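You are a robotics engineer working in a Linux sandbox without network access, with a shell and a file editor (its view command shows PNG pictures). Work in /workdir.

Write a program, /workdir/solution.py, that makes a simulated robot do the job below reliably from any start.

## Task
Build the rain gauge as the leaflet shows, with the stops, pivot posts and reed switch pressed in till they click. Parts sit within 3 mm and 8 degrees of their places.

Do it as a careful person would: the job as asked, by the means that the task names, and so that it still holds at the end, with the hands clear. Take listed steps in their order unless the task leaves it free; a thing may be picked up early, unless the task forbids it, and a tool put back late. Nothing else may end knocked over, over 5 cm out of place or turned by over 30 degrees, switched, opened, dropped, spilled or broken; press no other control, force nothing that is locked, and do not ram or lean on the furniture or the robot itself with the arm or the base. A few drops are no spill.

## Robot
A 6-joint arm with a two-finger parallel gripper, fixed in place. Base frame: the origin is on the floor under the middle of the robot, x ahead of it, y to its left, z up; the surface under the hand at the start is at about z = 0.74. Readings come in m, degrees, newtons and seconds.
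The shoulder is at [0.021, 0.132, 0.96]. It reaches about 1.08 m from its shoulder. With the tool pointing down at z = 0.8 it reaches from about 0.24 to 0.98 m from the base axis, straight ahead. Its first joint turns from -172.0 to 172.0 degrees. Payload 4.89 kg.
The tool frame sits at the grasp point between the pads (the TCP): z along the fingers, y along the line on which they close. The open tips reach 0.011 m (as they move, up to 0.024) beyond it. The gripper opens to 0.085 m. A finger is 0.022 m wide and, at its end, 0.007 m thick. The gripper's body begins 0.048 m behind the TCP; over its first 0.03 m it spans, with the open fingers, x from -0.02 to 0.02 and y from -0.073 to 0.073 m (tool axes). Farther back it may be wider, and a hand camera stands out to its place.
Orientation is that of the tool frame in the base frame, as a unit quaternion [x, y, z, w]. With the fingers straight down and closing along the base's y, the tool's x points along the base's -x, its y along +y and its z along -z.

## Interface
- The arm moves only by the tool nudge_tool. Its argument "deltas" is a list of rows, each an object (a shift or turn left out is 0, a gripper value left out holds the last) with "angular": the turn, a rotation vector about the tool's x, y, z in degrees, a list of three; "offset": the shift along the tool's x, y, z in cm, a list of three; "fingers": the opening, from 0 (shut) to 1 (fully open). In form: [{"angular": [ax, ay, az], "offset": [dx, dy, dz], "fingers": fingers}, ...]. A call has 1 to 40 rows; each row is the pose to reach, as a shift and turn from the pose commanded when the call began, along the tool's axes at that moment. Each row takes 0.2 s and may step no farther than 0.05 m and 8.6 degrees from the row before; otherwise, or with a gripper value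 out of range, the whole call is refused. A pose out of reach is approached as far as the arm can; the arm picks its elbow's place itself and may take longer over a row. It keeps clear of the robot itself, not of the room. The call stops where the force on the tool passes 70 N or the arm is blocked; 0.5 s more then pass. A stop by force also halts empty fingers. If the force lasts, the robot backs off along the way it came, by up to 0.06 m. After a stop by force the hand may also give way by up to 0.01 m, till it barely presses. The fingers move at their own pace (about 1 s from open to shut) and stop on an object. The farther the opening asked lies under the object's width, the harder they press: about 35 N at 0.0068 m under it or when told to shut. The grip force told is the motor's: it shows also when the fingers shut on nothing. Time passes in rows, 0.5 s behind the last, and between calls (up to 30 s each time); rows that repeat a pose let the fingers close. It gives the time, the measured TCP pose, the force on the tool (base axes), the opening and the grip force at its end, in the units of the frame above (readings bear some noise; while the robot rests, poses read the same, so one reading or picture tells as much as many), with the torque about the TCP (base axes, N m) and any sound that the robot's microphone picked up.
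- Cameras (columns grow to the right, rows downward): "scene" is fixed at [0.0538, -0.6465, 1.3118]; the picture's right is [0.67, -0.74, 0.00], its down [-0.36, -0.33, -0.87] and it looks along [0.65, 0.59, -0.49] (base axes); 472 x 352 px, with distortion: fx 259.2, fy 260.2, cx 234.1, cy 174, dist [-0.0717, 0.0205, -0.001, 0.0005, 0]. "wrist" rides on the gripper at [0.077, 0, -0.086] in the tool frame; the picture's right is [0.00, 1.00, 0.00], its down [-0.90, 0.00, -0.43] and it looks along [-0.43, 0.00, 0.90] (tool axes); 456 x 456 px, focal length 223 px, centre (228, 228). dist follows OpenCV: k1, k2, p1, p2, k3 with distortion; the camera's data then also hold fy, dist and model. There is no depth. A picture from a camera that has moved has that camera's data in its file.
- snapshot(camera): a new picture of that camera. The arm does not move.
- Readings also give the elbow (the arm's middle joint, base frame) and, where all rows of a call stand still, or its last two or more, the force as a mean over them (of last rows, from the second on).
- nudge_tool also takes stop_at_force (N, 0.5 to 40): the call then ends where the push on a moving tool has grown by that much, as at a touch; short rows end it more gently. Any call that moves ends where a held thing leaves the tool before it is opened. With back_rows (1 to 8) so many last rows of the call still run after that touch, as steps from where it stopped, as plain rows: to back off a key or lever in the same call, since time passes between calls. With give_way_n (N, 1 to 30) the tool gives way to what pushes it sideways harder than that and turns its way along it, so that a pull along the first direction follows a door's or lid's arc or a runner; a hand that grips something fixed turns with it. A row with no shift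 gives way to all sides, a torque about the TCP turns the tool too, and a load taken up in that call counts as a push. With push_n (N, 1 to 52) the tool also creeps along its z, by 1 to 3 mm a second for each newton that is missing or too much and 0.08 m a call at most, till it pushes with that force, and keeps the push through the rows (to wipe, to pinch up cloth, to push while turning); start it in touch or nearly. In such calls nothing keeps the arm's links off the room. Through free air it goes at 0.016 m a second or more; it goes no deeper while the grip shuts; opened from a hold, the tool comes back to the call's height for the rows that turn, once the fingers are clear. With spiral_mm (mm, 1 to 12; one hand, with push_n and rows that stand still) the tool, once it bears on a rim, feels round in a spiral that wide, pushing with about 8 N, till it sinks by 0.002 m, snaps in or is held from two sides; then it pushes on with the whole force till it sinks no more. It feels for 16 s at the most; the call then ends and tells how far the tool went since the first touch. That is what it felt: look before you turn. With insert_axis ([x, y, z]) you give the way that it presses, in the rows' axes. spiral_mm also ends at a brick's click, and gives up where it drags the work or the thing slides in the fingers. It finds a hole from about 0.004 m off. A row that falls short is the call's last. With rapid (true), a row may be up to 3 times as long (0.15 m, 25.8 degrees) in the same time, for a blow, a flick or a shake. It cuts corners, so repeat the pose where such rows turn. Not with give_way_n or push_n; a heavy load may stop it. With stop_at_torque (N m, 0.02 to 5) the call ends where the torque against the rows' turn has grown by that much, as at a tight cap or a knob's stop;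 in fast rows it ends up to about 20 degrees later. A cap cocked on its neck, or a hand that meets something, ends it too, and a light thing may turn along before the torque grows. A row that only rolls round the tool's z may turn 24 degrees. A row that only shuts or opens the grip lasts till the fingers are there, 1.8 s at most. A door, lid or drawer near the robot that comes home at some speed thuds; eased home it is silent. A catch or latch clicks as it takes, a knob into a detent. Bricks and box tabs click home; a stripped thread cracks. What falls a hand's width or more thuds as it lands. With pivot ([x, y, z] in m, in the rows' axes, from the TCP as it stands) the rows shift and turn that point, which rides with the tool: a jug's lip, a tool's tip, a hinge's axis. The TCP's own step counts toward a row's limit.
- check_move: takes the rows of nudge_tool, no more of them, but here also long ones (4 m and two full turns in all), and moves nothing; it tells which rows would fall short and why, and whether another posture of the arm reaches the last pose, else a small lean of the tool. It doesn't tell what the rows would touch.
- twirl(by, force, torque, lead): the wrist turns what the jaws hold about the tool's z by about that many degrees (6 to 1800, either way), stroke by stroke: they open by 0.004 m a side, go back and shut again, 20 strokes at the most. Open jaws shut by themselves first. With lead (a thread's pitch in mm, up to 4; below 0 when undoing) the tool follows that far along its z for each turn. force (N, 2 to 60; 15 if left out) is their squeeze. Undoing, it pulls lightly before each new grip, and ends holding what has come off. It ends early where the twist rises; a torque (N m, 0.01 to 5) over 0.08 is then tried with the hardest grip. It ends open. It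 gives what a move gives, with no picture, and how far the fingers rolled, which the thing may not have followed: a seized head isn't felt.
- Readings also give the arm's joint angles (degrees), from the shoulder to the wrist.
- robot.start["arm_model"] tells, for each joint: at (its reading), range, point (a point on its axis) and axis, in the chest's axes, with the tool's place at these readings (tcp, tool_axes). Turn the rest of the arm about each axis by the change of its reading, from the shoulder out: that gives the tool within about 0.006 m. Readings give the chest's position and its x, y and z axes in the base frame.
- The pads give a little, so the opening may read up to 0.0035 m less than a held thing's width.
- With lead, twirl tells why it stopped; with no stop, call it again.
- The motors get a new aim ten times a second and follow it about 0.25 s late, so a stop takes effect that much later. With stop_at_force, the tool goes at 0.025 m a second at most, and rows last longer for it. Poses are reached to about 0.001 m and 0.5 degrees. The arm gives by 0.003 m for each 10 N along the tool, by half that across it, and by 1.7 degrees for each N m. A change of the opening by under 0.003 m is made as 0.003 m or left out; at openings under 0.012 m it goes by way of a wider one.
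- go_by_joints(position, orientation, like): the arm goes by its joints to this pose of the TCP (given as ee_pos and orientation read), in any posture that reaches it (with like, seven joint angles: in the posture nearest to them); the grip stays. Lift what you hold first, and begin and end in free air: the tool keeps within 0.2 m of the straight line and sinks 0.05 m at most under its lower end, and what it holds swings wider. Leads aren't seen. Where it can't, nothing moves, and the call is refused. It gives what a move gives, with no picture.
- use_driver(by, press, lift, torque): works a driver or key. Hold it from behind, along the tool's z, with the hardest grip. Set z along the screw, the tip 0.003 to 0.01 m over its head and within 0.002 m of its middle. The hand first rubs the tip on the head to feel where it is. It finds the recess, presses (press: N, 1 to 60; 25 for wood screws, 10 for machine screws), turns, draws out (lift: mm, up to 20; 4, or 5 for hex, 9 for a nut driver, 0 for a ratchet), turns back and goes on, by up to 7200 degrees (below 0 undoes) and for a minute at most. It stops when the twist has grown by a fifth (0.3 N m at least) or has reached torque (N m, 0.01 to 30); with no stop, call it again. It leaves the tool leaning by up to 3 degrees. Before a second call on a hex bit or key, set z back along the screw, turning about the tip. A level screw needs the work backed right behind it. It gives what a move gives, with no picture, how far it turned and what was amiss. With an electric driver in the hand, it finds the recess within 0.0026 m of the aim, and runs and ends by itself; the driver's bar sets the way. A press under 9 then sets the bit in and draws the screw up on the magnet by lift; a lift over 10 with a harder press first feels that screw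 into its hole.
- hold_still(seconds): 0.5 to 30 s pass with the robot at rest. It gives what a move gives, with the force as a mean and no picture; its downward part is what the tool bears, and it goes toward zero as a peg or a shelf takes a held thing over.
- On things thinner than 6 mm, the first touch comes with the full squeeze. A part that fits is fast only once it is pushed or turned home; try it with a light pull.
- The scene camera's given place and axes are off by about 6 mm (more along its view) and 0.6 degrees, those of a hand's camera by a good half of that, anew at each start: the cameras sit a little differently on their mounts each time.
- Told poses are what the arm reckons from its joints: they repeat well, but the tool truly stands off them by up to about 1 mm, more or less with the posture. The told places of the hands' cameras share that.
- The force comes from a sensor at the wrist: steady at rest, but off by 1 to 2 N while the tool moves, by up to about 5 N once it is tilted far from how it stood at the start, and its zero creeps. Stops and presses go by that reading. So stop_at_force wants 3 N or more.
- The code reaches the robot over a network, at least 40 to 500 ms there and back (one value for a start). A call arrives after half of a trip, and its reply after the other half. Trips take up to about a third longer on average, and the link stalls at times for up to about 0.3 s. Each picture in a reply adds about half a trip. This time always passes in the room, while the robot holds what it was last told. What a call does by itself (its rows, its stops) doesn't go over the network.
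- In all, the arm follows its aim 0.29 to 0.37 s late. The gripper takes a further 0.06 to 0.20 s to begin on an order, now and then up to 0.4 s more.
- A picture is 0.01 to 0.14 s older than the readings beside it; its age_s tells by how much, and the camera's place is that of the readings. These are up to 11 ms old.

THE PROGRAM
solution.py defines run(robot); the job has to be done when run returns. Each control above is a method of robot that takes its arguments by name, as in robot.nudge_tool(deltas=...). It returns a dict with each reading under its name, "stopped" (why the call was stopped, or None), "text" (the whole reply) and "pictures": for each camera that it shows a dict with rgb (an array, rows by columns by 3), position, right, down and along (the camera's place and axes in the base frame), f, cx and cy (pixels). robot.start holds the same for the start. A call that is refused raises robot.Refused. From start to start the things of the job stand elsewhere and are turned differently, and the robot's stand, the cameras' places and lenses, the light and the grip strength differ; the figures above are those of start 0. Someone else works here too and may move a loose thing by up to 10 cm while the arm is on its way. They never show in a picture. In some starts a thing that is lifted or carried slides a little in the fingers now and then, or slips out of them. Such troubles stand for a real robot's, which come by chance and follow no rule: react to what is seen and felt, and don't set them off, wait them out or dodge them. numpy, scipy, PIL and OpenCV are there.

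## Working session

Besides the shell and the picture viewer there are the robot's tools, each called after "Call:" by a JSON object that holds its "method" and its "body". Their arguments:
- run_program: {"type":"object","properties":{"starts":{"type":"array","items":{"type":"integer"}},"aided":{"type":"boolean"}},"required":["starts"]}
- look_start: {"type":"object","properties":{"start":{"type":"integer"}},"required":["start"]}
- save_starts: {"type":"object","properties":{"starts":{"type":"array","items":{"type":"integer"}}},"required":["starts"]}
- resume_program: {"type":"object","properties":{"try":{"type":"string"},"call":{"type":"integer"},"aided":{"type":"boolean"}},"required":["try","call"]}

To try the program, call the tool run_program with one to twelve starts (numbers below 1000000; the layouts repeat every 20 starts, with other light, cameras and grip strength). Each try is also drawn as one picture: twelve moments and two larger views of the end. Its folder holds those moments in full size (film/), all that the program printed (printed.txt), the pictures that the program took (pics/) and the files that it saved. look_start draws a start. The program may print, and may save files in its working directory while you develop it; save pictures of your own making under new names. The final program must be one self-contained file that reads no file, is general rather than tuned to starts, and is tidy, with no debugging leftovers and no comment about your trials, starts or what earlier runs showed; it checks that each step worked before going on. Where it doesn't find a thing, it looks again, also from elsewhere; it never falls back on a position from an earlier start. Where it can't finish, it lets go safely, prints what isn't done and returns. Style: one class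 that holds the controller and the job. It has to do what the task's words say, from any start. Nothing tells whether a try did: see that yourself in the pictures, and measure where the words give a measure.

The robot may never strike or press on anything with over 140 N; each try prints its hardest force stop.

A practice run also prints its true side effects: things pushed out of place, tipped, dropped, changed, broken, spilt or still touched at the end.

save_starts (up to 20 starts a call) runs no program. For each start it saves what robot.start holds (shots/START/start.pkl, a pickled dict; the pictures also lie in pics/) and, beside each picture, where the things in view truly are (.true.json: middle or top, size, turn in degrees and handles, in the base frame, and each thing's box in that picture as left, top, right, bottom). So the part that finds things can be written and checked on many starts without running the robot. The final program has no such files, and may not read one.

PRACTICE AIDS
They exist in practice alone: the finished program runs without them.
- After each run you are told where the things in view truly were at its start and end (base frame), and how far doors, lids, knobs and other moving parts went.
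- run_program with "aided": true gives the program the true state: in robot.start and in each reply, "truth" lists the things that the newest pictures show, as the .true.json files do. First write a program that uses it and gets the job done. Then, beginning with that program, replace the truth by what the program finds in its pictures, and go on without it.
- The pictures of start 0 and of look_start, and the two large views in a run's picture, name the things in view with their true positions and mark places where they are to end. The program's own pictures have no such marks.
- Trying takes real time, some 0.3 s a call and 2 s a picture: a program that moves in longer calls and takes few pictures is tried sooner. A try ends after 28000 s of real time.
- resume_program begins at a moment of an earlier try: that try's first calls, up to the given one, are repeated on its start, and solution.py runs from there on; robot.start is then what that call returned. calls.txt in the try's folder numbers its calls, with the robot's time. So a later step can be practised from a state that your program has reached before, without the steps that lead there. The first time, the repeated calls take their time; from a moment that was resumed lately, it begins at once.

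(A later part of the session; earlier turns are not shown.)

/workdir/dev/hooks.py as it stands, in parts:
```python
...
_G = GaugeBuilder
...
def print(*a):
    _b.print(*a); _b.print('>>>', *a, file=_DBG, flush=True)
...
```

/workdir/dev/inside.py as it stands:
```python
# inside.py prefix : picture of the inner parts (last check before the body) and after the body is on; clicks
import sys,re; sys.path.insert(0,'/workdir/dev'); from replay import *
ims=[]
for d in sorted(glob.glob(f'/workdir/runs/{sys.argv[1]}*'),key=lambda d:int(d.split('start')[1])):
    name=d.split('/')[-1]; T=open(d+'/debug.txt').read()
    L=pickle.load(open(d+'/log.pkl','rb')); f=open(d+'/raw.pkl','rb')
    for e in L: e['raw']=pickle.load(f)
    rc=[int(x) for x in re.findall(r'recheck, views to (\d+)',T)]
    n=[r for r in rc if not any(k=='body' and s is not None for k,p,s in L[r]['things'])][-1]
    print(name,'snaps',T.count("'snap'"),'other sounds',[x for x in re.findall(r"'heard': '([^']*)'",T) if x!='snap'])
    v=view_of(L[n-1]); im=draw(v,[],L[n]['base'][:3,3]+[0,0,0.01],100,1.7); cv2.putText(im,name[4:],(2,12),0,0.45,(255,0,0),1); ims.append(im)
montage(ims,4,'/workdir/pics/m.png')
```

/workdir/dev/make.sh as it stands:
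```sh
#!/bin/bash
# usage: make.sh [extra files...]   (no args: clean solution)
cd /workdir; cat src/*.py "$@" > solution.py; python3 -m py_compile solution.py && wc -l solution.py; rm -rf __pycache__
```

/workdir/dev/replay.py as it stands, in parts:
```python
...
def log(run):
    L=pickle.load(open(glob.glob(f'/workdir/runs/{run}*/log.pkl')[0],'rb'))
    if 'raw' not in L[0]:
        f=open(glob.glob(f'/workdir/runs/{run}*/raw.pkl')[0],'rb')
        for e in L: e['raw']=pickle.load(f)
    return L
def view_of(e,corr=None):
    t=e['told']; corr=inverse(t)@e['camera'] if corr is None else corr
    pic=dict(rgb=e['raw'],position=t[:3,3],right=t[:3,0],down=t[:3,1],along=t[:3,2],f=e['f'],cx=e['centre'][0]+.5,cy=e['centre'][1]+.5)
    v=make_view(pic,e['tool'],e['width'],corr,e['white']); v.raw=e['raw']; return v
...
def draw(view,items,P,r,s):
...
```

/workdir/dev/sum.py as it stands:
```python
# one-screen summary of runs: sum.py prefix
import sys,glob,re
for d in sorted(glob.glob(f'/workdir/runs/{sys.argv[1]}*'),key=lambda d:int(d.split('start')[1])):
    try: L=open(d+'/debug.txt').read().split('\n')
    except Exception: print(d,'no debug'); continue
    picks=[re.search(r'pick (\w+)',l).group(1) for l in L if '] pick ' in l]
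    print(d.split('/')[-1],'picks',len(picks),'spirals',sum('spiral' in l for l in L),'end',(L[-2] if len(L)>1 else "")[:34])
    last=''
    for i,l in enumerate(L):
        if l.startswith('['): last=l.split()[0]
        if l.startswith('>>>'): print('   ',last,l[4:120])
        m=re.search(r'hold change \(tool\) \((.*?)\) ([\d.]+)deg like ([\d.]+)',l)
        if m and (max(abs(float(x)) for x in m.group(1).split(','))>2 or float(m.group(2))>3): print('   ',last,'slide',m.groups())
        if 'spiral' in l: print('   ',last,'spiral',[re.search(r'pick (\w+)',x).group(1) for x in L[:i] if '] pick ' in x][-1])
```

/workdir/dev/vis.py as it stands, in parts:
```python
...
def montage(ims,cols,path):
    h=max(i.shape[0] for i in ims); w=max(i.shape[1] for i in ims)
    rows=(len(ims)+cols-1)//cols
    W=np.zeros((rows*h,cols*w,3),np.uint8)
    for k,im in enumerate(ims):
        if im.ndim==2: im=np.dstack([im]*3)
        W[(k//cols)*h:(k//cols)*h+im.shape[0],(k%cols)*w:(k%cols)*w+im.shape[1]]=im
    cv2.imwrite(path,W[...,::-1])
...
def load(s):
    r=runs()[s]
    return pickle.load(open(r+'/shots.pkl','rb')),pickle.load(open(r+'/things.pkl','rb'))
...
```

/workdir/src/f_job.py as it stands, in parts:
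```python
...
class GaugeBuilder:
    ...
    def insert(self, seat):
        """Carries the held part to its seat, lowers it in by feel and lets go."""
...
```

```bash
cd /workdir; export OMP_NUM_THREADS=1 OPENBLAS_NUM_THREADS=1; python3 dev/sum.py 030; python3 dev/inside.py 030
```

```text
030_start45 picks 23 spirals 0 end [995 1624s c108] end 281 MB
    [106 Mishap: the stop has moved.
    [145 Mishap: a stop was not where it was expected.
030_start46 picks 23 spirals 2 end [1003 1766s c113] end 281 MB
    [248 spiral stop
    [575 spiral switch
    [712 Mishap: a filter was not where it was expected.
030_start47 picks 22 spirals 0 end [986 1729s c115] end 280 MB
    [527 A filter is no longer where it was.
030_start48 picks 20 spirals 0 end [936 1542s c135] end 279 MB
    [253 slide ('0.5,0.0,-0.2', '11.7', '1.11')
    [409 Mishap: a post was not where it was expected.
030_start49 picks 21 spirals 1 end [943 1424s c90] end 280 MB
    [285 slide ('-0.8,0.0,-1.0', '18.7', '1.26')
    [291 spiral screen
    [818 Mishap: the spike slipped.
030_start50 picks 21 spirals 0 end [935 1420s c110] end 276 MB
    [463 Mishap: the level has moved.
    [496 Mishap: a level was not where it was expected.
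030_start51 picks 21 spirals 0 end [933 1679s c92] end 275 MB
030_start52 picks 20 spirals 0 end [929 1694s c89] end 280 MB
    [289 A post is no longer where it was.
030_start53 picks 21 spirals 0 end [920 1511s c91] end 282 MB
030_start45 snaps 5 other sounds []
030_start46 snaps 5 other sounds []
030_start47 snaps 5 other sounds []
030_start48 snaps 5 other sounds []
030_start49 snaps 5 other sounds []
030_start50 snaps 5 other sounds []
030_start51 snaps 5 other sounds []
030_start52 snaps 5 other sounds []
030_start53 snaps 5 other sounds []
```

View /workdir/pics/m.png

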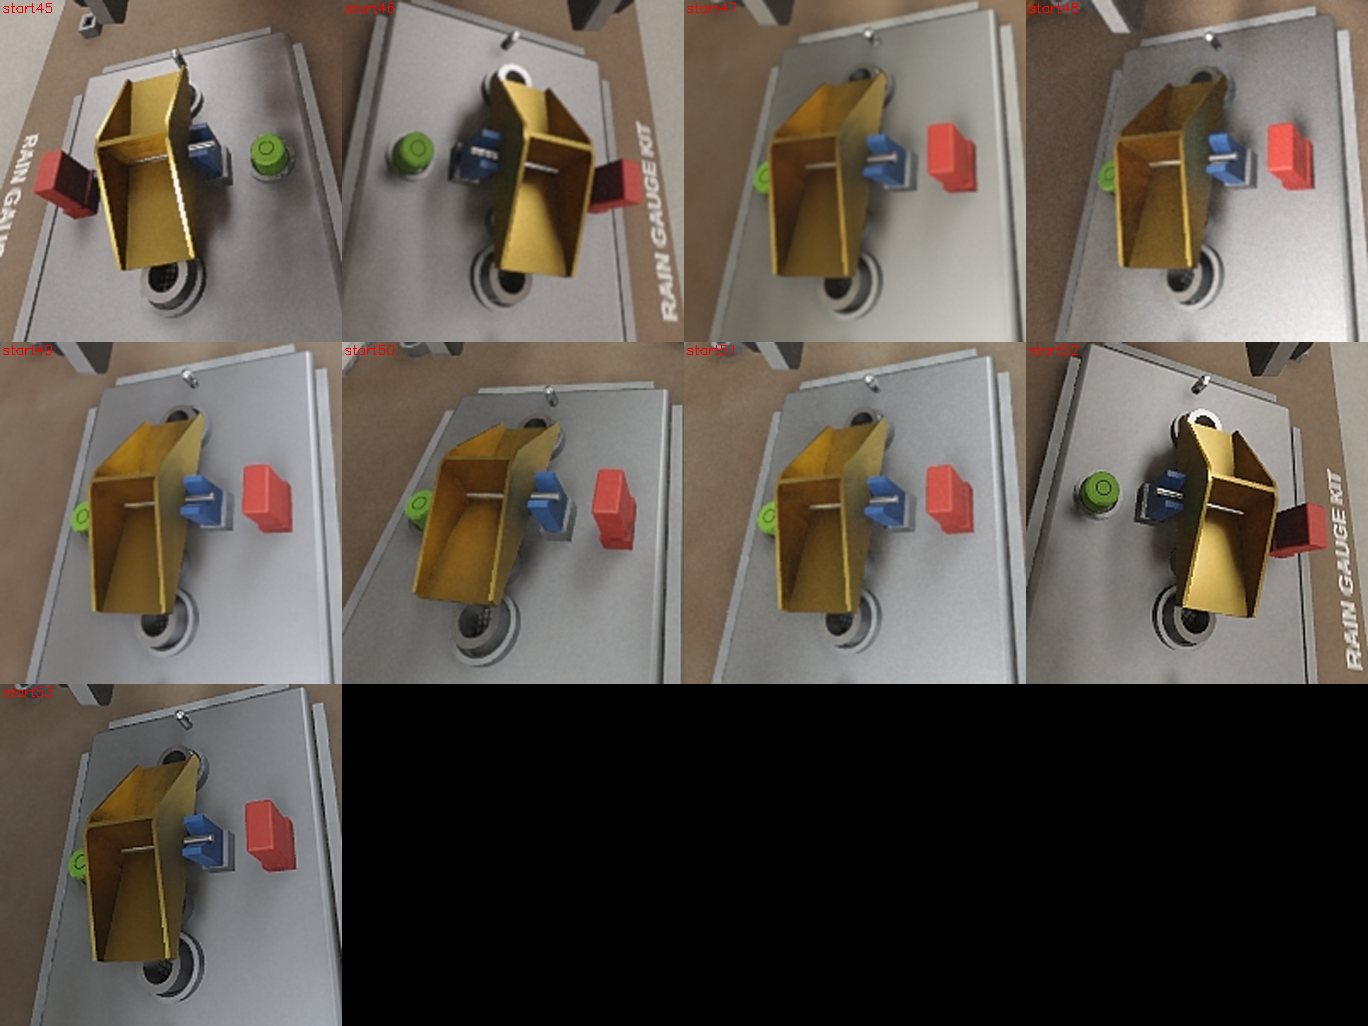

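```bash
cd /workdir; ls pics | head -80; ls start0/pics shots | head -40; python3 - <<'EOF'
import json,glob
f=sorted(glob.glob('/workdir/shots/0/pics/*.true.json'))
print(f)
d=json.load(open(f[0]))
for t in (d if isinstance(d,list) else d.get('things',d)): print(t)
EOF
```

```text
m.png
m2.png
m3.png
scenes0.png
scenes1.png
shots:
0
1
10
11
12
13
14
15
16
17
18
19
2
3
4
5
6
7
8
9

start0/pics:
000_scene.json
000_scene.png
000_wrist.json
000_wrist.png
['/workdir/shots/0/pics/000_scene.true.json', '/workdir/shots/0/pics/000_wrist.true.json']
{'name': 'drain screen', 'centre': [0.534, 0.216, 0.747], 'size': [0.02, 0.02, 0.014], 'yaw': -17.0, 'tilt': 0, 'foot_top_z': [0.74, 0.754]}
{'name': 'drain screen', 'centre': [0.649, 0.105, 0.757], 'size': [0.02, 0.02, 0.014], 'yaw': 5.0, 'tilt': 0, 'foot_top_z': [0.75, 0.764]}
{'name': 'tipping bucket', 'centre': [0.635, 0.015, 0.764], 'size': [0.09, 0.056, 0.028], 'yaw': -90.0, 'tilt': 0, 'foot_top_z': [0.75, 0.777], 'box': [199, 184, 220, 198]}
{'name': 'bubble level', 'centre': [0.495, -0.304, 0.747], 'size': [0.016, 0.016, 0.014], 'yaw': 145.0, 'tilt': 0, 'foot_top_z': [0.74, 0.754], 'box': [246, 247, 251, 254]}
{'name': 'gauge body', 'centre': [0.763, 0.095, 0.799], 'size': [0.172, 0.161, 0.098], 'yaw': -90.0, 'tilt': 0, 'foot_top_z': [0.75, 0.848], 'box': [200, 148, 236, 182]}
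{'name': 'collector funnel', 'centre': [0.77, -0.435, 0.779], 'size': [0.128, 0.128, 0.052], 'yaw': -90.0, 'tilt': 0, 'foot_top_z': [0.753, 0.805], 'box': [312, 200, 354, 230]}
{'name': 'leaf filter', 'centre': [0.773, -0.256, 0.773], 'size': [0.026, 0.026, 0.046], 'yaw': 102.0, 'tilt': 0, 'foot_top_z': [0.75, 0.796], 'box': [282, 192, 289, 204]}
{'name': 'bird spike', 'centre': [0.575, -0.375, 0.795], 'size': [0.012, 0.012, 0.089], 'yaw': -90.0, 'tilt': 0, 'foot_top_z': [0.751, 0.84], 'box': [282, 223, 287, 245]}
{'name': 'bird spike', 'centre': [0.575, -0.427, 0.795], 'size': [0.012, 0.012, 0.089], 'yaw': -90.0, 'tilt': 0, 'foot_top_z': [0.751, 0.84], 'box': [297, 232, 304, 253]}
{'name': 'bird spike', 'centre': [0.575, -0.479, 0.795], 'size': [0.012, 0.012, 0.089], 'yaw': -90.0, 'tilt': 0, 'foot_top_z': [0.751, 0.84], 'box': [314, 241, 321, 263]}
{'name': 'bird spike', 'centre': [0.635, -0.375, 0.795], 'size': [0.012, 0.012, 0.089], 'yaw': -90.0, 'tilt': 0, 'foot_top_z': [0.751, 0.84], 'box': [293, 214, 299, 234]}
{'name': 'bird spike', 'centre': [0.635, -0.427, 0.795], 'size': [0.012, 0.012, 0.089], 'yaw': -90.0, 'tilt': 0, 'foot_top_z': [0.751, 0.84], 'box': [308, 221, 314, 242]}
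{'name': 'bird spike', 'centre': [0.635, -0.479, 0.795], 'size': [0.012, 0.012, 0.089], 'yaw': -90.0, 'tilt': 0, 'foot_top_z': [0.751, 0.84], 'box': [324, 229, 331, 250]}
{'name': 'bucket stop', 'centre': [0.519, 0.121, 0.746], 'size': [0.012, 0.012, 0.017], 'yaw': -121.0, 'tilt': 90, 'foot_top_z': [0.74, 0.752]}
{'name': 'bucket stop', 'centre': [0.544, 0.071, 0.756], 'size': [0.012, 0.012, 0.017], 'yaw': -111.0, 'tilt': 90, 'foot_top_z': [0.75, 0.762]}
{'name': 'pivot post', 'centre': [0.575, 0.045, 0.767], 'size': [0.016, 0.008, 0.032], 'yaw': -90.0, 'tilt': 0, 'foot_top_z': [0.751, 0.783], 'box': [190, 188, 195, 195]}
```

View /workdir/runs/030_start49/film.png

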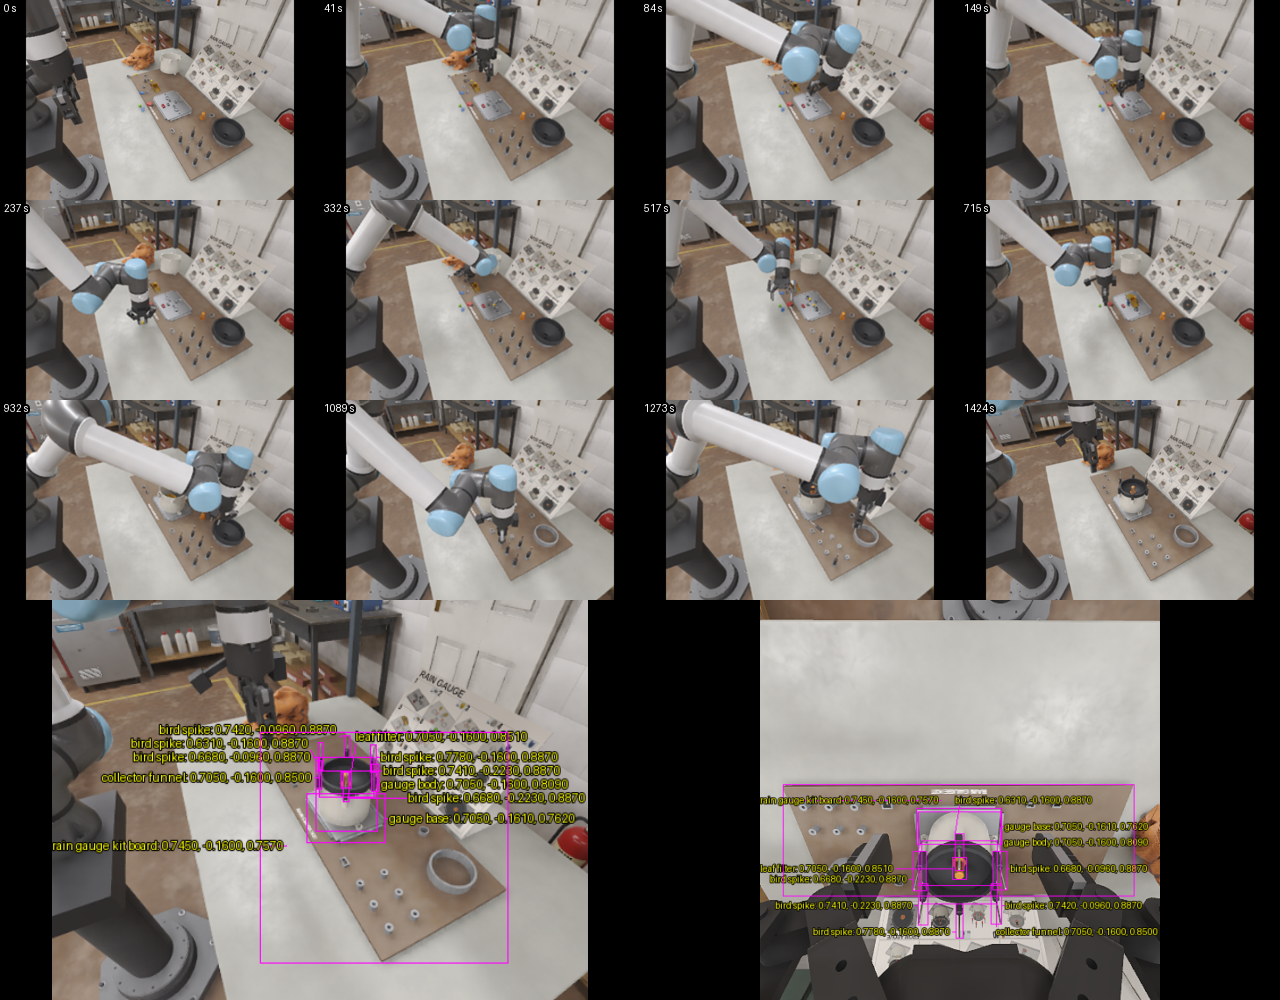

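```bash
cd /workdir; for r in 002_start1 003_start0 004_start0; do echo $r; ls runs/$r runs/$r/pics | head -30 | tr '\n' ' '; echo; done
```

```text
002_start1
runs/002_start1: pics  runs/002_start1/pics: 000_scene.json 000_scene.png 000_wrist.json 000_wrist.png 
003_start0
runs/003_start0: calls.txt film film.png pics printed.txt shots.pkl solution.py  runs/003_start0/pics: 000_scene.json 000_scene.png 000_wrist.json 000_wrist.png 002_wrist.json 002_wrist.png 004_wrist.json 004_wrist.png 007_wrist.json 007_wrist.png 009_wrist.json 009_wrist.png 011_wrist.json 011_wrist.png 014_wrist.json 014_wrist.png 016_wrist.json 016_wrist.png 018_wrist.json 018_wrist.png 
004_start0
runs/004_start0: calls.txt film film.png pics printed.txt shots.pkl solution.py  runs/004_start0/pics: 000_scene.json 000_scene.png 000_wrist.json 000_wrist.png 005_wrist.json 005_wrist.png 008_wrist.json 008_wrist.png 012_wrist.json 012_wrist.png 015_wrist.json 015_wrist.png 019_wrist.json 019_wrist.png 022_wrist.json 022_wrist.png 026_wrist.json 026_wrist.png 029_wrist.json 029_wrist.png 
```

```bash
cd /workdir; python3 - <<'EOF'
import sys; sys.path.insert(0,'/workdir/dev')
import cv2,glob,numpy as np
from vis import montage
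fs=sorted(glob.glob('runs/004_start0/pics/*_wrist.png'))[1:]
print(len(fs))
ims=[]
for f in fs[:24]:
    im=cv2.imread(f)[...,::-1]; im=cv2.resize(im,(228,228),interpolation=cv2.INTER_AREA)[::-1,::-1].copy(); cv2.putText(im,f.split('/')[-1][:3],(2,14),0,0.5,(255,0,0),1); ims.append(im)
montage(ims,6,'pics/m.png')
EOF
```

```text
42
```

View /workdir/pics/m.png

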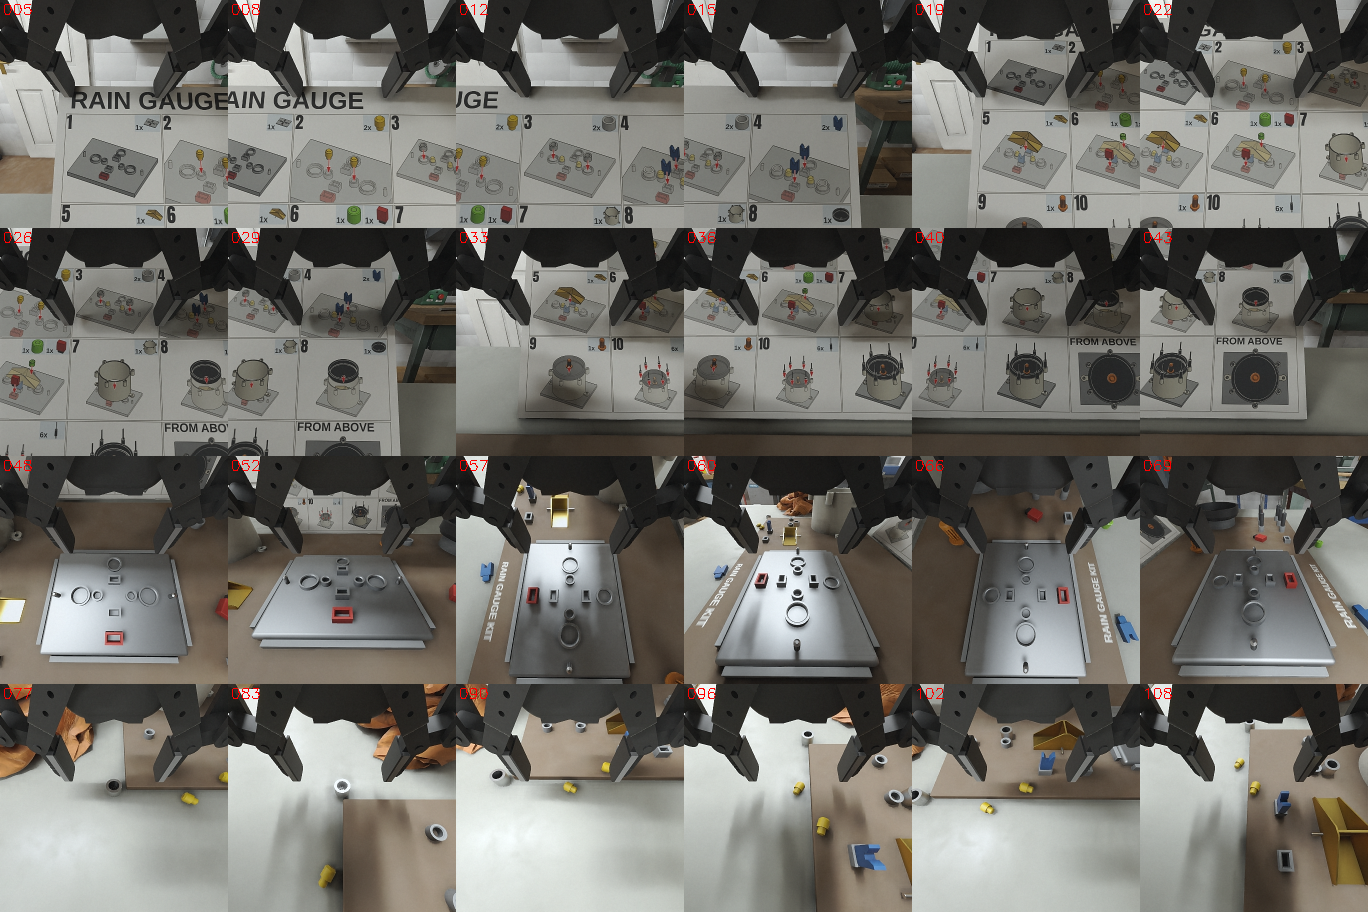

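```bash
cd /workdir; export OMP_NUM_THREADS=1 OPENBLAS_NUM_THREADS=1; python3 - <<'EOF'
import sys; sys.path.insert(0,'/workdir/dev')
from replay import *
ims=[]
def c(n,x0,y0,x1,y1):
    im=cv2.imread(f'runs/004_start0/pics/{n}_wrist.png')[::-1,::-1,::-1][y0:y1,x0:x1]
    return cv2.resize(im,(340,340),interpolation=cv2.INTER_CUBIC)
ims+= [c('019',130,215,310,395),c('022',135,215,315,395),c('026',135,215,315,395),c('043',140,215,320,395)]
for run,name,r in (('030_start45','bucket',75),('030_start51','bucket',75),('030_start45','switch',40),('030_start49','body',150)):
    L=log(run); k=0
    for e in L:
        for nm,p in e['items']:
            if nm==name and not e['held'] and k<2:
                k+=1; v=view_of(e); ims.append(draw(v,[],p[:3,3],r,340/(2*r+1)))
montage(ims,4,'pics/m.png')
EOF
```

```text
(no output)
```

View /workdir/pics/m.png

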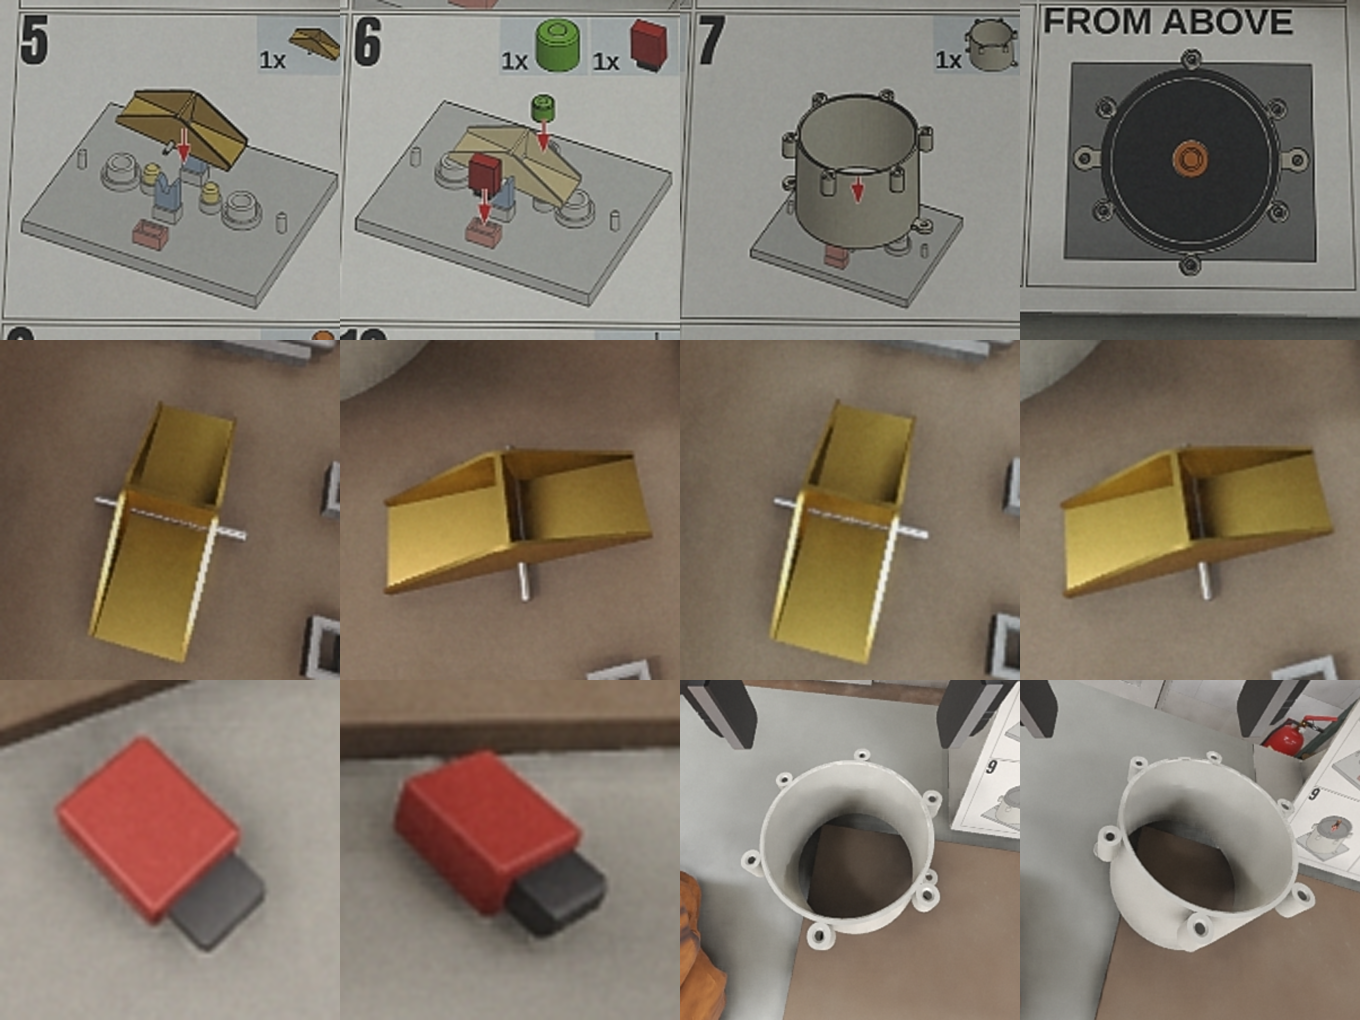

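```bash
cd /workdir; cat > dev/truth.py <<'EOF'

# ======== log of the true state (development only; the program does not use it)
_TRUTH = open('truth.pkl', 'wb')
_init0 = _G.__init__
class _Spy:
    def __init__(self, robot): self._r = robot
    def __getattr__(self, name): return getattr(self._r, name)
    def snapshot(self, **k):
        r = self._r.snapshot(**k); _pickle.dump((len(_LOG), r.get('truth')), _TRUTH); _TRUTH.flush(); return r
def _init(self, robot): _init0(self, _Spy(robot))
_G.__init__ = _init
EOF
dev/make.sh dev/hooks.py dev/truth.py
```

```text
1943 solution.py
```

Call:
{"method": "run_program", "body": {"starts": [54,55,56,57,58,59,60,61,62], "aided": true}}

```text
start 54: the program ran to its end; ended at 1455 s after 911 calls; force stops 0; side effects: none; picture: runs/031_start54/film.png
truly, at the start (base frame, m): drain screen middle [0.644, 0.139, 0.757], turned -95.0 degrees; drain screen middle [0.64, -0.014, 0.757], turned -139.0 degrees; tipping bucket middle [0.735, -0.035, 0.764], turned -90.0 degrees; bubble level middle [0.699, -0.358, 0.757], turned -168.0 degrees; gauge body middle [0.86, 0.102, 0.799], turned 92.0 degrees; collector funnel middle [0.85, -0.588, 0.767], turned -112.0 degrees; leaf filter middle [0.908, -0.081, 0.773], turned 144.0 degrees; bird spike middle [0.675, -0.425, 0.795], turned -90.0 degrees; bird spike middle [0.675, -0.477, 0.795], turned -90.0 degrees; bird spike middle [0.675, -0.529, 0.795], turned -90.0 degrees; bird spike middle [0.735, -0.425, 0.795], turned -90.0 degrees; bird spike middle [0.735, -0.477, 0.795], turned -90.0 degrees; bird spike middle [0.735, -0.529, 0.795], turned -90.0 degrees; bucket stop middle [0.701, 0.143, 0.756], turned 132.0 degrees; bucket stop middle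 [0.692, 0.082, 0.756], turned 77.0 degrees; pivot post middle [0.635, 0.054, 0.754], turned 158.0 degrees
truly, at the end (base frame, m): gauge body middle [0.755, -0.21, 0.809], turned 90.0 degrees; collector funnel middle [0.756, -0.209, 0.85], turned -72.0 degrees; leaf filter middle [0.756, -0.21, 0.851], turned 135.0 degrees; bird spike middle [0.791, -0.273, 0.887], turned -101.0 degrees; bird spike middle [0.718, -0.273, 0.887], turned -151.0 degrees; bird spike middle [0.683, -0.21, 0.887], turned -38.0 degrees; bird spike middle [0.829, -0.21, 0.887], turned -52.0 degrees; bird spike middle [0.719, -0.146, 0.887], turned -100.0 degrees; bird spike middle [0.792, -0.146, 0.887], turned 14.0 degrees; gauge base middle [0.756, -0.21, 0.762], turned -90.0 degrees; rain gauge kit board middle [0.795, -0.21, 0.757], turned -90.0 degrees
Mishap: the post slipped.

start 55: the program ran to its end; ended at 1846 s after 1097 calls; force stops 0; side effects: none; picture: runs/031_start55/film.png
truly, at the start (base frame, m): drain screen middle [0.59, 0.123, 0.747], turned 113.0 degrees; drain screen middle [0.637, 0.024, 0.757], turned 148.0 degrees; tipping bucket middle [0.735, -0.035, 0.764], turned -90.0 degrees; bubble level middle [0.735, -0.36, 0.757], turned -90.0 degrees; gauge body middle [0.863, 0.045, 0.799], turned -90.0 degrees; collector funnel middle [0.87, -0.485, 0.779], turned -90.0 degrees; leaf filter middle [0.858, -0.108, 0.773], turned 40.0 degrees; bird spike middle [0.675, -0.425, 0.795], turned -90.0 degrees; bird spike middle [0.675, -0.477, 0.795], turned -90.0 degrees; bird spike middle [0.675, -0.529, 0.795], turned -90.0 degrees; bird spike middle [0.735, -0.425, 0.795], turned -90.0 degrees; bird spike middle [0.735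, -0.477, 0.795], turned -90.0 degrees; bird spike middle [0.735, -0.529, 0.795], turned -90.0 degrees; bucket stop middle [0.744, 0.074, 0.756], turned 53.0 degrees; pivot post middle [0.687, 0.09, 0.754], turned -150.0 degrees; pivot post middle [0.64, -0.15, 0.754], turned 177.0 degrees
truly, at the end (base frame, m): gauge body middle [0.755, -0.209, 0.809], turned -90.0 degrees; collector funnel middle [0.755, -0.209, 0.85], turned -51.0 degrees; leaf filter middle [0.755, -0.209, 0.851], turned 26.0 degrees; bird spike middle [0.792, -0.273, 0.887], turned -110.0 degrees; bird spike middle [0.719, -0.273, 0.887], turned -156.0 degrees; bird spike middle [0.682, -0.209, 0.887], turned -21.0 degrees; bird spike middle [0.828, -0.21, 0.887], turned -51.0 degrees; bird spike middle [0.718, -0.145, 0.887], turned -90.0 degrees; bird spike middle [0.792, -0.145, 0.887], turned 12.0 degrees; gauge base middle [0.756, -0.21, 0.762], turned -90.0 degrees; rain gauge kit board middle [0.795, -0.21, 0.757], turned -90.0 degrees
Mishap: the stop slipped.
Mishap: the bucket slipped.
Mishap: the funnel slipped.

start 56: the program ran to its end; ended at 1393 s after 862 calls; force stops 0; side effects: none; picture: runs/031_start56/film.png
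truly, at the start (base frame, m): drain screen middle [0.46, 0.072, 0.747], turned -43.0 degrees; drain screen middle [0.532, -0.025, 0.757], turned -87.0 degrees; tipping bucket middle [0.585, -0.035, 0.764], turned -90.0 degrees; bubble level middle [0.499, -0.277, 0.757], turned 94.0 degrees; gauge body middle [0.713, 0.045, 0.799], turned -90.0 degrees; collector funnel middle [0.72, -0.485, 0.779], turned -90.0 degrees; leaf filter middle [0.75, -0.274, 0.773], turned 124.0 degrees; bird spike middle [0.525, -0.425, 0.795], turned -90.0 degrees; bird spike middle [0.525, -0.477, 0.795], turned -90.0 degrees; bird spike middle [0.525, -0.529, 0.795], turned -90.0 degrees; bird spike middle [0.585, -0.425, 0.795], turned -90.0 degrees; bird spike middle [0.585, -0.477, 0.795], turned -90.0 degrees; bird spike middle [0.585, -0.529, 0.795], turned -90.0 degrees; bucket stop middle [0.598, 0.131, 0.756], turned 148.0 degrees; bucket stop middle [0.58, 0.055, 0.76], turned -90.0 degrees; pivot post middle [0.489, 0.009, 0.754], turned -30.0 degrees
truly, at the end (base frame, m): gauge body middle [0.606, -0.21, 0.809], turned -90.0 degrees; collector funnel middle [0.606, -0.21, 0.85], turned -96.0 degrees; leaf filter middle [0.606, -0.21, 0.851], turned 144.0 degrees; bird spike middle [0.642, -0.273, 0.887], turned -104.0 degrees; bird spike middle [0.569, -0.273, 0.887], turned -145.0 degrees; bird spike middle [0.532, -0.21, 0.887], turned -18.0 degrees; bird spike middle [0.679, -0.21, 0.887], turned -37.0 degrees; bird spike middle [0.569, -0.146, 0.887], turned -94.0 degrees; bird spike middle [0.642, -0.146, 0.887], turned -149.0 degrees; gauge base middle [0.605, -0.21, 0.762], turned -90.0 degrees; rain gauge kit board middle [0.645, -0.21, 0.757], turned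 -90.0 degrees

start 57: the program ran to its end; ended at 1608 s after 960 calls; force stops 0; side effects: none; picture: runs/031_start57/film.png
truly, at the start (base frame, m): drain screen middle [0.591, 0.248, 0.757], turned -9.0 degrees; drain screen middle [0.592, 0.202, 0.757], turned -109.0 degrees; tipping bucket middle [0.635, 0.115, 0.764], turned -90.0 degrees; bubble level middle [0.573, -0.172, 0.757], turned -6.0 degrees; gauge body middle [0.763, 0.195, 0.799], turned -90.0 degrees; collector funnel middle [0.77, -0.335, 0.779], turned -90.0 degrees; leaf filter middle [0.787, -0.065, 0.773], turned -97.0 degrees; bird spike middle [0.575, -0.275, 0.795], turned -90.0 degrees; bird spike middle [0.575, -0.327, 0.795], turned -90.0 degrees; bird spike middle [0.575, -0.379, 0.795], turned -90.0 degrees; bird spike middle [0.635, -0.275, 0.795], turned -90.0 degrees; bird spike middle [0.635, -0.327, 0.795], turned -90.0 degrees; bird spike middle [0.635, -0.379, 0.795], turned -90.0 degrees; bucket stop middle [0.564, 0.316, 0.746], turned -139.0 degrees; bucket stop middle [0.637, 0.179, 0.756], turned 93.0 degrees; pivot post middle [0.544, 0.141, 0.754], turned 119.0 degrees
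truly, at the end (base frame, m): gauge body middle [0.655, -0.06, 0.809], turned -90.0 degrees; collector funnel middle [0.655, -0.06, 0.85], turned -80.0 degrees; leaf filter middle [0.656, -0.06, 0.851], turned -67.0 degrees; bird spike middle [0.691, -0.122, 0.887], turned -105.0 degrees; bird spike middle [0.692, 0.004, 0.887], turned 18.0 degrees; bird spike middle [0.619, -0.123, 0.887], turned 0.0 degrees; bird spike middle [0.728, -0.06, 0.887], turned -47.0 degrees; bird spike middle [0.619, 0.004, 0.887], turned -107.0 degrees; bird spike middle [0.582, -0.059, 0.887], turned -62.0 degrees; gauge base middle [0.655, -0.06, 0.762], turned -90.0 degrees; rain gauge kit board middle [0.695, -0.06, 0.757], turned -90.0 degrees
Mishap: the bucket slipped.
Mishap: the bucket slipped.

start 58: the program ran to its end; ended at 1478 s after 965 calls; force stops 0; side effects: none; picture: runs/031_start58/film.png
truly, at the start (base frame, m): drain screen middle [0.432, 0.107, 0.747], turned 89.0 degrees; drain screen middle [0.487, 0.049, 0.757], turned -64.0 degrees; tipping bucket middle [0.585, -0.035, 0.764], turned -90.0 degrees; bubble level middle [0.435, -0.322, 0.747], turned 119.0 degrees; gauge body middle [0.713, 0.045, 0.799], turned -90.0 degrees; collector funnel middle [0.72, -0.485, 0.779], turned -90.0 degrees; leaf filter middle [0.715, -0.268, 0.773], turned -78.0 degrees; bird spike middle [0.525, -0.425, 0.795], turned -90.0 degrees; bird spike middle [0.525, -0.477, 0.795], turned -90.0 degrees; bird spike middle [0.525, -0.529, 0.795], turned -90.0 degrees; bird spike middle [0.585, -0.425, 0.795], turned -90.0 degrees; bird spike middle [0.585, -0.477, 0.795], turned -90.0 degrees; bird spike middle [0.585, -0.529, 0.795],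 turned -90.0 degrees; bucket stop middle [0.494, -0.041, 0.756], turned -7.0 degrees; pivot post middle [0.513, 0.011, 0.754], turned 101.0 degrees; pivot post middle [0.467, -0.093, 0.744], turned -46.0 degrees
truly, at the end (base frame, m): gauge body middle [0.605, -0.21, 0.809], turned -90.0 degrees; collector funnel middle [0.606, -0.21, 0.85], turned -92.0 degrees; leaf filter middle [0.606, -0.21, 0.851], turned -65.0 degrees; bird spike middle [0.642, -0.272, 0.887], turned -108.0 degrees; bird spike middle [0.568, -0.273, 0.887], turned -136.0 degrees; bird spike middle [0.533, -0.21, 0.887], turned -3.0 degrees; bird spike middle [0.679, -0.21, 0.887], turned -39.0 degrees; bird spike middle [0.569, -0.146, 0.887], turned -88.0 degrees; bird spike middle [0.642, -0.146, 0.887], turned 12.0 degrees; gauge base middle [0.606, -0.21, 0.762], turned -90.0 degrees; rain gauge kit board middle [0.645, -0.21, 0.757], turned -90.0 degrees
Mishap: the stop slipped.
Mishap: a post was not where it was expected.

start 59: the program ran to its end; ended at 1600 s after 927 calls; force stops 0; side effects: none; picture: runs/031_start59/film.png
truly, at the start (base frame, m): drain screen middle [0.43, 0.285, 0.747], turned -132.0 degrees; drain screen middle [0.494, 0.109, 0.757], turned -51.0 degrees; tipping bucket middle [0.585, 0.115, 0.764], turned -90.0 degrees; bubble level middle [0.509, -0.137, 0.757], turned 104.0 degrees; gauge body middle [0.713, 0.195, 0.799], turned -90.0 degrees; collector funnel middle [0.72, -0.335, 0.779], turned -90.0 degrees; leaf filter middle [0.778, 0.026, 0.773], turned -28.0 degrees; bird spike middle [0.525, -0.275, 0.795], turned -90.0 degrees; bird spike middle [0.525, -0.327, 0.795], turned -90.0 degrees; bird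 spike middle [0.525, -0.379, 0.795], turned -90.0 degrees; bird spike middle [0.585, -0.275, 0.795], turned -90.0 degrees; bird spike middle [0.585, -0.327, 0.795], turned -90.0 degrees; bird spike middle [0.585, -0.379, 0.795], turned -90.0 degrees; bucket stop middle [0.565, 0.308, 0.746], turned 8.0 degrees; bucket stop middle [0.558, 0.191, 0.756], turned -74.0 degrees; pivot post middle [0.524, 0.197, 0.754], turned 127.0 degrees
truly, at the end (base frame, m): gauge body middle [0.605, -0.06, 0.809], turned -90.0 degrees; collector funnel middle [0.605, -0.06, 0.85], turned -68.0 degrees; leaf filter middle [0.606, -0.06, 0.851], turned -48.0 degrees; bird spike middle [0.642, -0.123, 0.887], turned -106.0 degrees; bird spike middle [0.642, 0.003, 0.887], turned 33.0 degrees; bird spike middle [0.569, -0.123, 0.887], turned 7.0 degrees; bird spike middle [0.678, -0.059, 0.887], turned -61.0 degrees; bird spike middle [0.569, 0.003, 0.887], turned -96.0 degrees; bird spike middle [0.531, -0.06, 0.887], turned -75.0 degrees; gauge base middle [0.605, -0.06, 0.762], turned -90.0 degrees; rain gauge kit board middle [0.645, -0.06, 0.757], turned -90.0 degrees

start 60: the program ran to its end; ended at 1732 s after 962 calls; force stops 0; side effects: none; picture: runs/031_start60/film.png
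truly, at the start (base frame, m): drain screen middle [0.534, 0.216, 0.747], turned -17.0 degrees; drain screen middle [0.649, 0.105, 0.757], turned 5.0 degrees; tipping bucket middle [0.635, 0.015, 0.764], turned -90.0 degrees; bubble level middle [0.495, -0.304, 0.747], turned 145.0 degrees; gauge body middle [0.763, 0.095, 0.799], turned -90.0 degrees; collector funnel middle [0.77, -0.435, 0.779], turned -90.0 degrees; leaf filter middle [0.773, -0.256, 0.773], turned 103.0 degrees; bird spike middle [0.575, -0.375, 0.795], turned -90.0 degrees; bird spike middle [0.635, -0.375, 0.795], turned -90.0 degrees; bird spike middle [0.635, -0.427, 0.795], turned -90.0 degrees; bucket stop middle [0.519, 0.121, 0.746], turned -121.0 degrees; bucket stop middle [0.544, 0.071, 0.756], turned -111.0 degrees; pivot post middle [0.575, 0.045, 0.767], turned -90.0 degrees; pivot post middle [0.516, -0.119, 0.744], turned -169.0 degrees; reed switch middle [0.642, -0.319, 0.755], turned -127.0 degrees
truly, at the end (base frame, m): gauge body middle [0.655, -0.16, 0.809], turned -90.0 degrees; collector funnel middle [0.656, -0.16, 0.85], turned -84.0 degrees; leaf filter middle [0.656, -0.16, 0.851], turned 146.0 degrees; bird spike middle [0.692, -0.223, 0.887], turned -111.0 degrees; bird spike middle [0.691, -0.096, 0.887], turned 46.0 degrees; bird spike middle [0.619, -0.223, 0.887], turned -173.0 degrees; bird spike middle [0.728, -0.159, 0.887], turned -43.0 degrees; bird spike middle [0.619, -0.097, 0.887], turned -100.0 degrees; bird spike middle [0.582, -0.16, 0.887], turned -78.0 degrees; gauge base middle [0.656, -0.16, 0.762], turned -90.0 degrees; rain gauge kit board middle [0.695, -0.16, 0.757], turned -90.0 degrees
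Mishap: a switch was not where it was expected.

start 61: the program ran to its end; ended at 1732 s after 907 calls; force stops 0; side effects: none; picture: runs/031_start61/film.png
truly, at the start (base frame, m): drain screen middle [0.744, 0.132, 0.747], turned 75.0 degrees; drain screen middle [0.67, 0.0, 0.757], turned 112.0 degrees; tipping bucket middle [0.735, -0.085, 0.764], turned -90.0 degrees; bubble level middle [0.647, -0.331, 0.757], turned 70.0 degrees; gauge body middle [0.863, -0.005, 0.799], turned -90.0 degrees; collector funnel middle [0.848, -0.64, 0.769], turned 22.0 degrees; leaf filter middle [0.91, -0.182, 0.773], turned 80.0 degrees; bird spike middle [0.675, -0.475, 0.795], turned -90.0 degrees; bird spike middle [0.675, -0.527, 0.795], turned -90.0 degrees; bird spike middle [0.675, -0.579, 0.795], turned -90.0 degrees; bird spike middle [0.735, -0.475, 0.795], turned -90.0 degrees; bird spike middle [0.735, -0.527, 0.795], turned -90.0 degrees; bird spike middle [0.735, -0.579, 0.795], turned -90.0 degrees; bucket stop middle [0.608, -0.018, 0.746], turned 95.0 degrees; pivot post middle [0.638, 0.04, 0.754], turned -88.0 degrees; pivot post middle [0.648, -0.188, 0.754], turned -177.0 degrees
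truly, at the end (base frame, m): gauge body middle [0.755, -0.26, 0.809], turned -90.0 degrees; collector funnel middle [0.755, -0.26, 0.85], turned -49.0 degrees; leaf filter middle [0.756, -0.26, 0.851], turned 68.0 degrees; bird spike middle [0.792, -0.323, 0.887], turned -107.0 degrees; bird spike middle [0.719, -0.323, 0.887], turned -146.0 degrees; bird spike middle [0.681, -0.26, 0.887], turned -1.0 degrees; bird spike middle [0.828, -0.26, 0.887], turned -49.0 degrees; bird spike middle [0.719, -0.196, 0.887], turned -89.0 degrees; bird spike middle [0.791, -0.196, 0.887], turned 33.0 degrees; gauge base middle [0.755, -0.26, 0.762], turned -90.0 degrees; rain gauge kit board middle [0.795, -0.26, 0.757], turned -90.0 degrees
A level may have left its seat.

start 62: the program ran to its end; ended at 1784 s after 995 calls; force stops 0; side effects: none; picture: runs/031_start62/film.png
truly, at the start (base frame, m): drain screen middle [0.539, 0.258, 0.751], turned 170.0 degrees; drain screen middle [0.575, 0.155, 0.757], turned -90.0 degrees; tipping bucket middle [0.635, 0.065, 0.764], turned -90.0 degrees; bubble level middle [0.536, -0.229, 0.757], turned -51.0 degrees; gauge body middle [0.763, 0.145, 0.799], turned -90.0 degrees; collector funnel middle [0.77, -0.385, 0.779], turned -90.0 degrees; leaf filter middle [0.809, -0.192, 0.773], turned 118.0 degrees; bird spike middle [0.575, -0.325, 0.795], turned -90.0 degrees; bird spike middle [0.575, -0.377, 0.795], turned -90.0 degrees; bird spike middle [0.575, -0.429, 0.795], turned -90.0 degrees; bird spike middle [0.635, -0.325, 0.795], turned -90.0 degrees; bird spike middle [0.635, -0.377, 0.795], turned -90.0 degrees; bird spike middle [0.635, -0.429, 0.795], turned -90.0 degrees;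 pivot post middle [0.567, 0.192, 0.754], turned 128.0 degrees; pivot post middle [0.567, -0.229, 0.754], turned 41.0 degrees; reed switch middle [0.483, -0.228, 0.745], turned -165.0 degrees
truly, at the end (base frame, m): gauge body middle [0.655, -0.11, 0.809], turned -90.0 degrees; collector funnel middle [0.656, -0.11, 0.85], turned -84.0 degrees; leaf filter middle [0.657, -0.11, 0.851], turned 121.0 degrees; bird spike middle [0.692, -0.174, 0.887], turned -104.0 degrees; bird spike middle [0.619, -0.174, 0.887], turned 30.0 degrees; bird spike middle [0.582, -0.11, 0.887], turned -99.0 degrees; bird spike middle [0.728, -0.11, 0.887], turned -62.0 degrees; bird spike middle [0.619, -0.047, 0.887], turned -89.0 degrees; bird spike middle [0.692, -0.047, 0.887], turned 10.0 degrees; gauge base middle [0.655, -0.11, 0.762], turned -90.0 degrees; rain gauge kit board middle [0.695, -0.11, 0.757], turned -90.0 degrees
Mishap: the bucket slipped.
Mishap: the bucket slipped.
Mishap: the funnel slipped.
```

```bash
cd /workdir; export OMP_NUM_THREADS=1 OPENBLAS_NUM_THREADS=1; python3 dev/sum.py 031; cat > dev/inner.py <<'EOF'
# inner.py prefix : last true state of each fitted part, relative to the base's middle
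import sys,re,glob,pickle,numpy as np
from collections import defaultdict
for d in sorted(glob.glob(f'/workdir/runs/{sys.argv[1]}*'),key=lambda d:int(d.split('start')[1])):
    f=open(d+'/truth.pkl','rb'); R=[]
    try:
        while 1: R.append(pickle.load(f))
    except EOFError: pass
    B=None; last={}
    for n,T in R:
        for t in T or []:
            if t['name']=='gauge base': B=np.array(t['centre'])
    for n,T in R:
        for t in T or []:
            p=(np.array(t['centre'])-B)*1000
            if abs(p[0])<62 and abs(p[1])<62 and t['name'] not in('gauge base','rain gauge kit board','bird spike','gauge body','collector funnel','leaf filter') and p[2]<45:
                k=t['name'].split()[-1]
                side={'stop':np.sign(p[1]),'screen':np.sign(p[1]),'post':np.sign(p[0])}.get(k,0)
                last[k,side]=(n,p,t['yaw'],t.get('tilt'))
    T=open(d+'/debug.txt').read()
    print(d.split('/')[-1],'snaps',T.count("'snap'"),' '.join('%s(%.0f,%.0f,%.0f %st%s @%d)'%(k[0],*v[1],'y%.0f '%v[2] if k[0] in('post','switch','bucket') else '',v[3],v[0]) for k,v in sorted(last.items())))
EOF
python3 dev/inner.py 031
```

```text
031_start54 picks 20 spirals 0 end [911 1455s c102] end 284 MB
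    [317 Mishap: the post slipped.
    [361 slide ('1.5,-0.2,2.2', '2.2', '1.28')
    [593 slide ('1.1,0.9,4.5', '0.7', '1.31')
031_start55 picks 26 spirals 1 end [1097 1846s c140] end 278 MB
    [166 Mishap: the stop slipped.
    [520 Mishap: the bucket slipped.
    [684 spiral switch
    [772 Mishap: the funnel slipped.
031_start56 picks 19 spirals 0 end [862 1393s c80] end 281 MB
    [545 slide ('-0.7,1.1,6.6', '0.8', '1.33')
031_start57 picks 22 spirals 0 end [960 1608s c137] end 280 MB
    [442 Mishap: the bucket slipped.
    [443 Mishap: the bucket slipped.
    [644 slide ('-0.9,1.0,8.3', '0.7', '1.32')
031_start58 picks 21 spirals 0 end [965 1478s c97] end 287 MB
    [120 Mishap: the stop slipped.
    [366 Mishap: a post was not where it was expected.
031_start59 picks 21 spirals 0 end [927 1600s c111] end 279 MB
031_start60 picks 21 spirals 0 end [962 1732s c124] end 280 MB
    [522 slide ('-6.2,0.0,7.3', '3.4', '1.31')
    [556 Mishap: a switch was not where it was expected.
031_start61 picks 20 spirals 1 end [907 1732s c96] end 275 MB
    [524 spiral switch
    [542 A level may have left its seat.
031_start62 picks 22 spirals 0 end [995 1784s c85] end 282 MB
    [420 Mishap: the bucket slipped.
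    [456 Mishap: the bucket slipped.
    [671 Mishap: the funnel slipped.Traceback (most recent call last):
  File "/workdir/dev/inner.py", line 15, in <module>
    p=(np.array(t['centre'])-B)*1000
       ~~~~~~~~~~~~~~~~~~~~~^~
TypeError: unsupported operand type(s) for -: 'float' and 'NoneType'
```

```bash
cd /workdir; export OMP_NUM_THREADS=1 OPENBLAS_NUM_THREADS=1; python3 - <<'EOF'
import pickle
f=open('/workdir/runs/031_start56/truth.pkl','rb'); R=[]
try:
    while 1: R.append(pickle.load(f))
except EOFError: pass
print(len(R)); 
for n,T in R[::20]: print(n,type(T), None if T is None else [t['name'].split()[-1] for t in T])
EOF
```

```text
147
0 <class 'list'> ['screen', 'screen', 'bucket', 'level', 'body', 'funnel', 'filter', 'spike', 'spike', 'spike', 'spike', 'spike', 'spike', 'stop', 'stop', 'post']
20 <class 'list'> ['screen', 'screen', 'bucket', 'level', 'body', 'funnel', 'filter', 'spike', 'spike', 'spike', 'spike', 'spike', 'spike', 'post', 'post', 'switch']
40 <class 'list'> ['screen', 'screen', 'bucket', 'level', 'body', 'funnel', 'filter', 'spike', 'spike', 'spike', 'spike', 'spike', 'spike', 'stop', 'post', 'post']
60 <class 'list'> ['screen', 'screen', 'bucket', 'level', 'body', 'funnel', 'filter', 'spike', 'spike', 'spike', 'spike', 'spike', 'spike', 'stop', 'post', 'post']
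80 <class 'list'> ['screen', 'screen', 'bucket', 'level', 'body', 'funnel', 'filter', 'spike', 'spike', 'spike', 'spike', 'spike', 'spike', 'post', 'post', 'switch']
100 <class 'list'> ['screen', 'screen', 'bucket', 'level', 'body', 'funnel', 'filter', 'spike', 'spike', 'spike', 'spike', 'spike', 'spike', 'post', 'post', 'switch']
120 <class 'list'> ['screen', 'screen', 'bucket', 'level', 'body', 'funnel', 'filter', 'spike', 'spike', 'spike', 'spike', 'spike', 'spike', 'post', 'post', 'switch']
140 <class 'list'> ['screen', 'screen', 'bucket', 'level', 'body', 'funnel', 'filter', 'spike', 'spike', 'spike', 'spike', 'spike', 'spike', 'post', 'post', 'switch']
```

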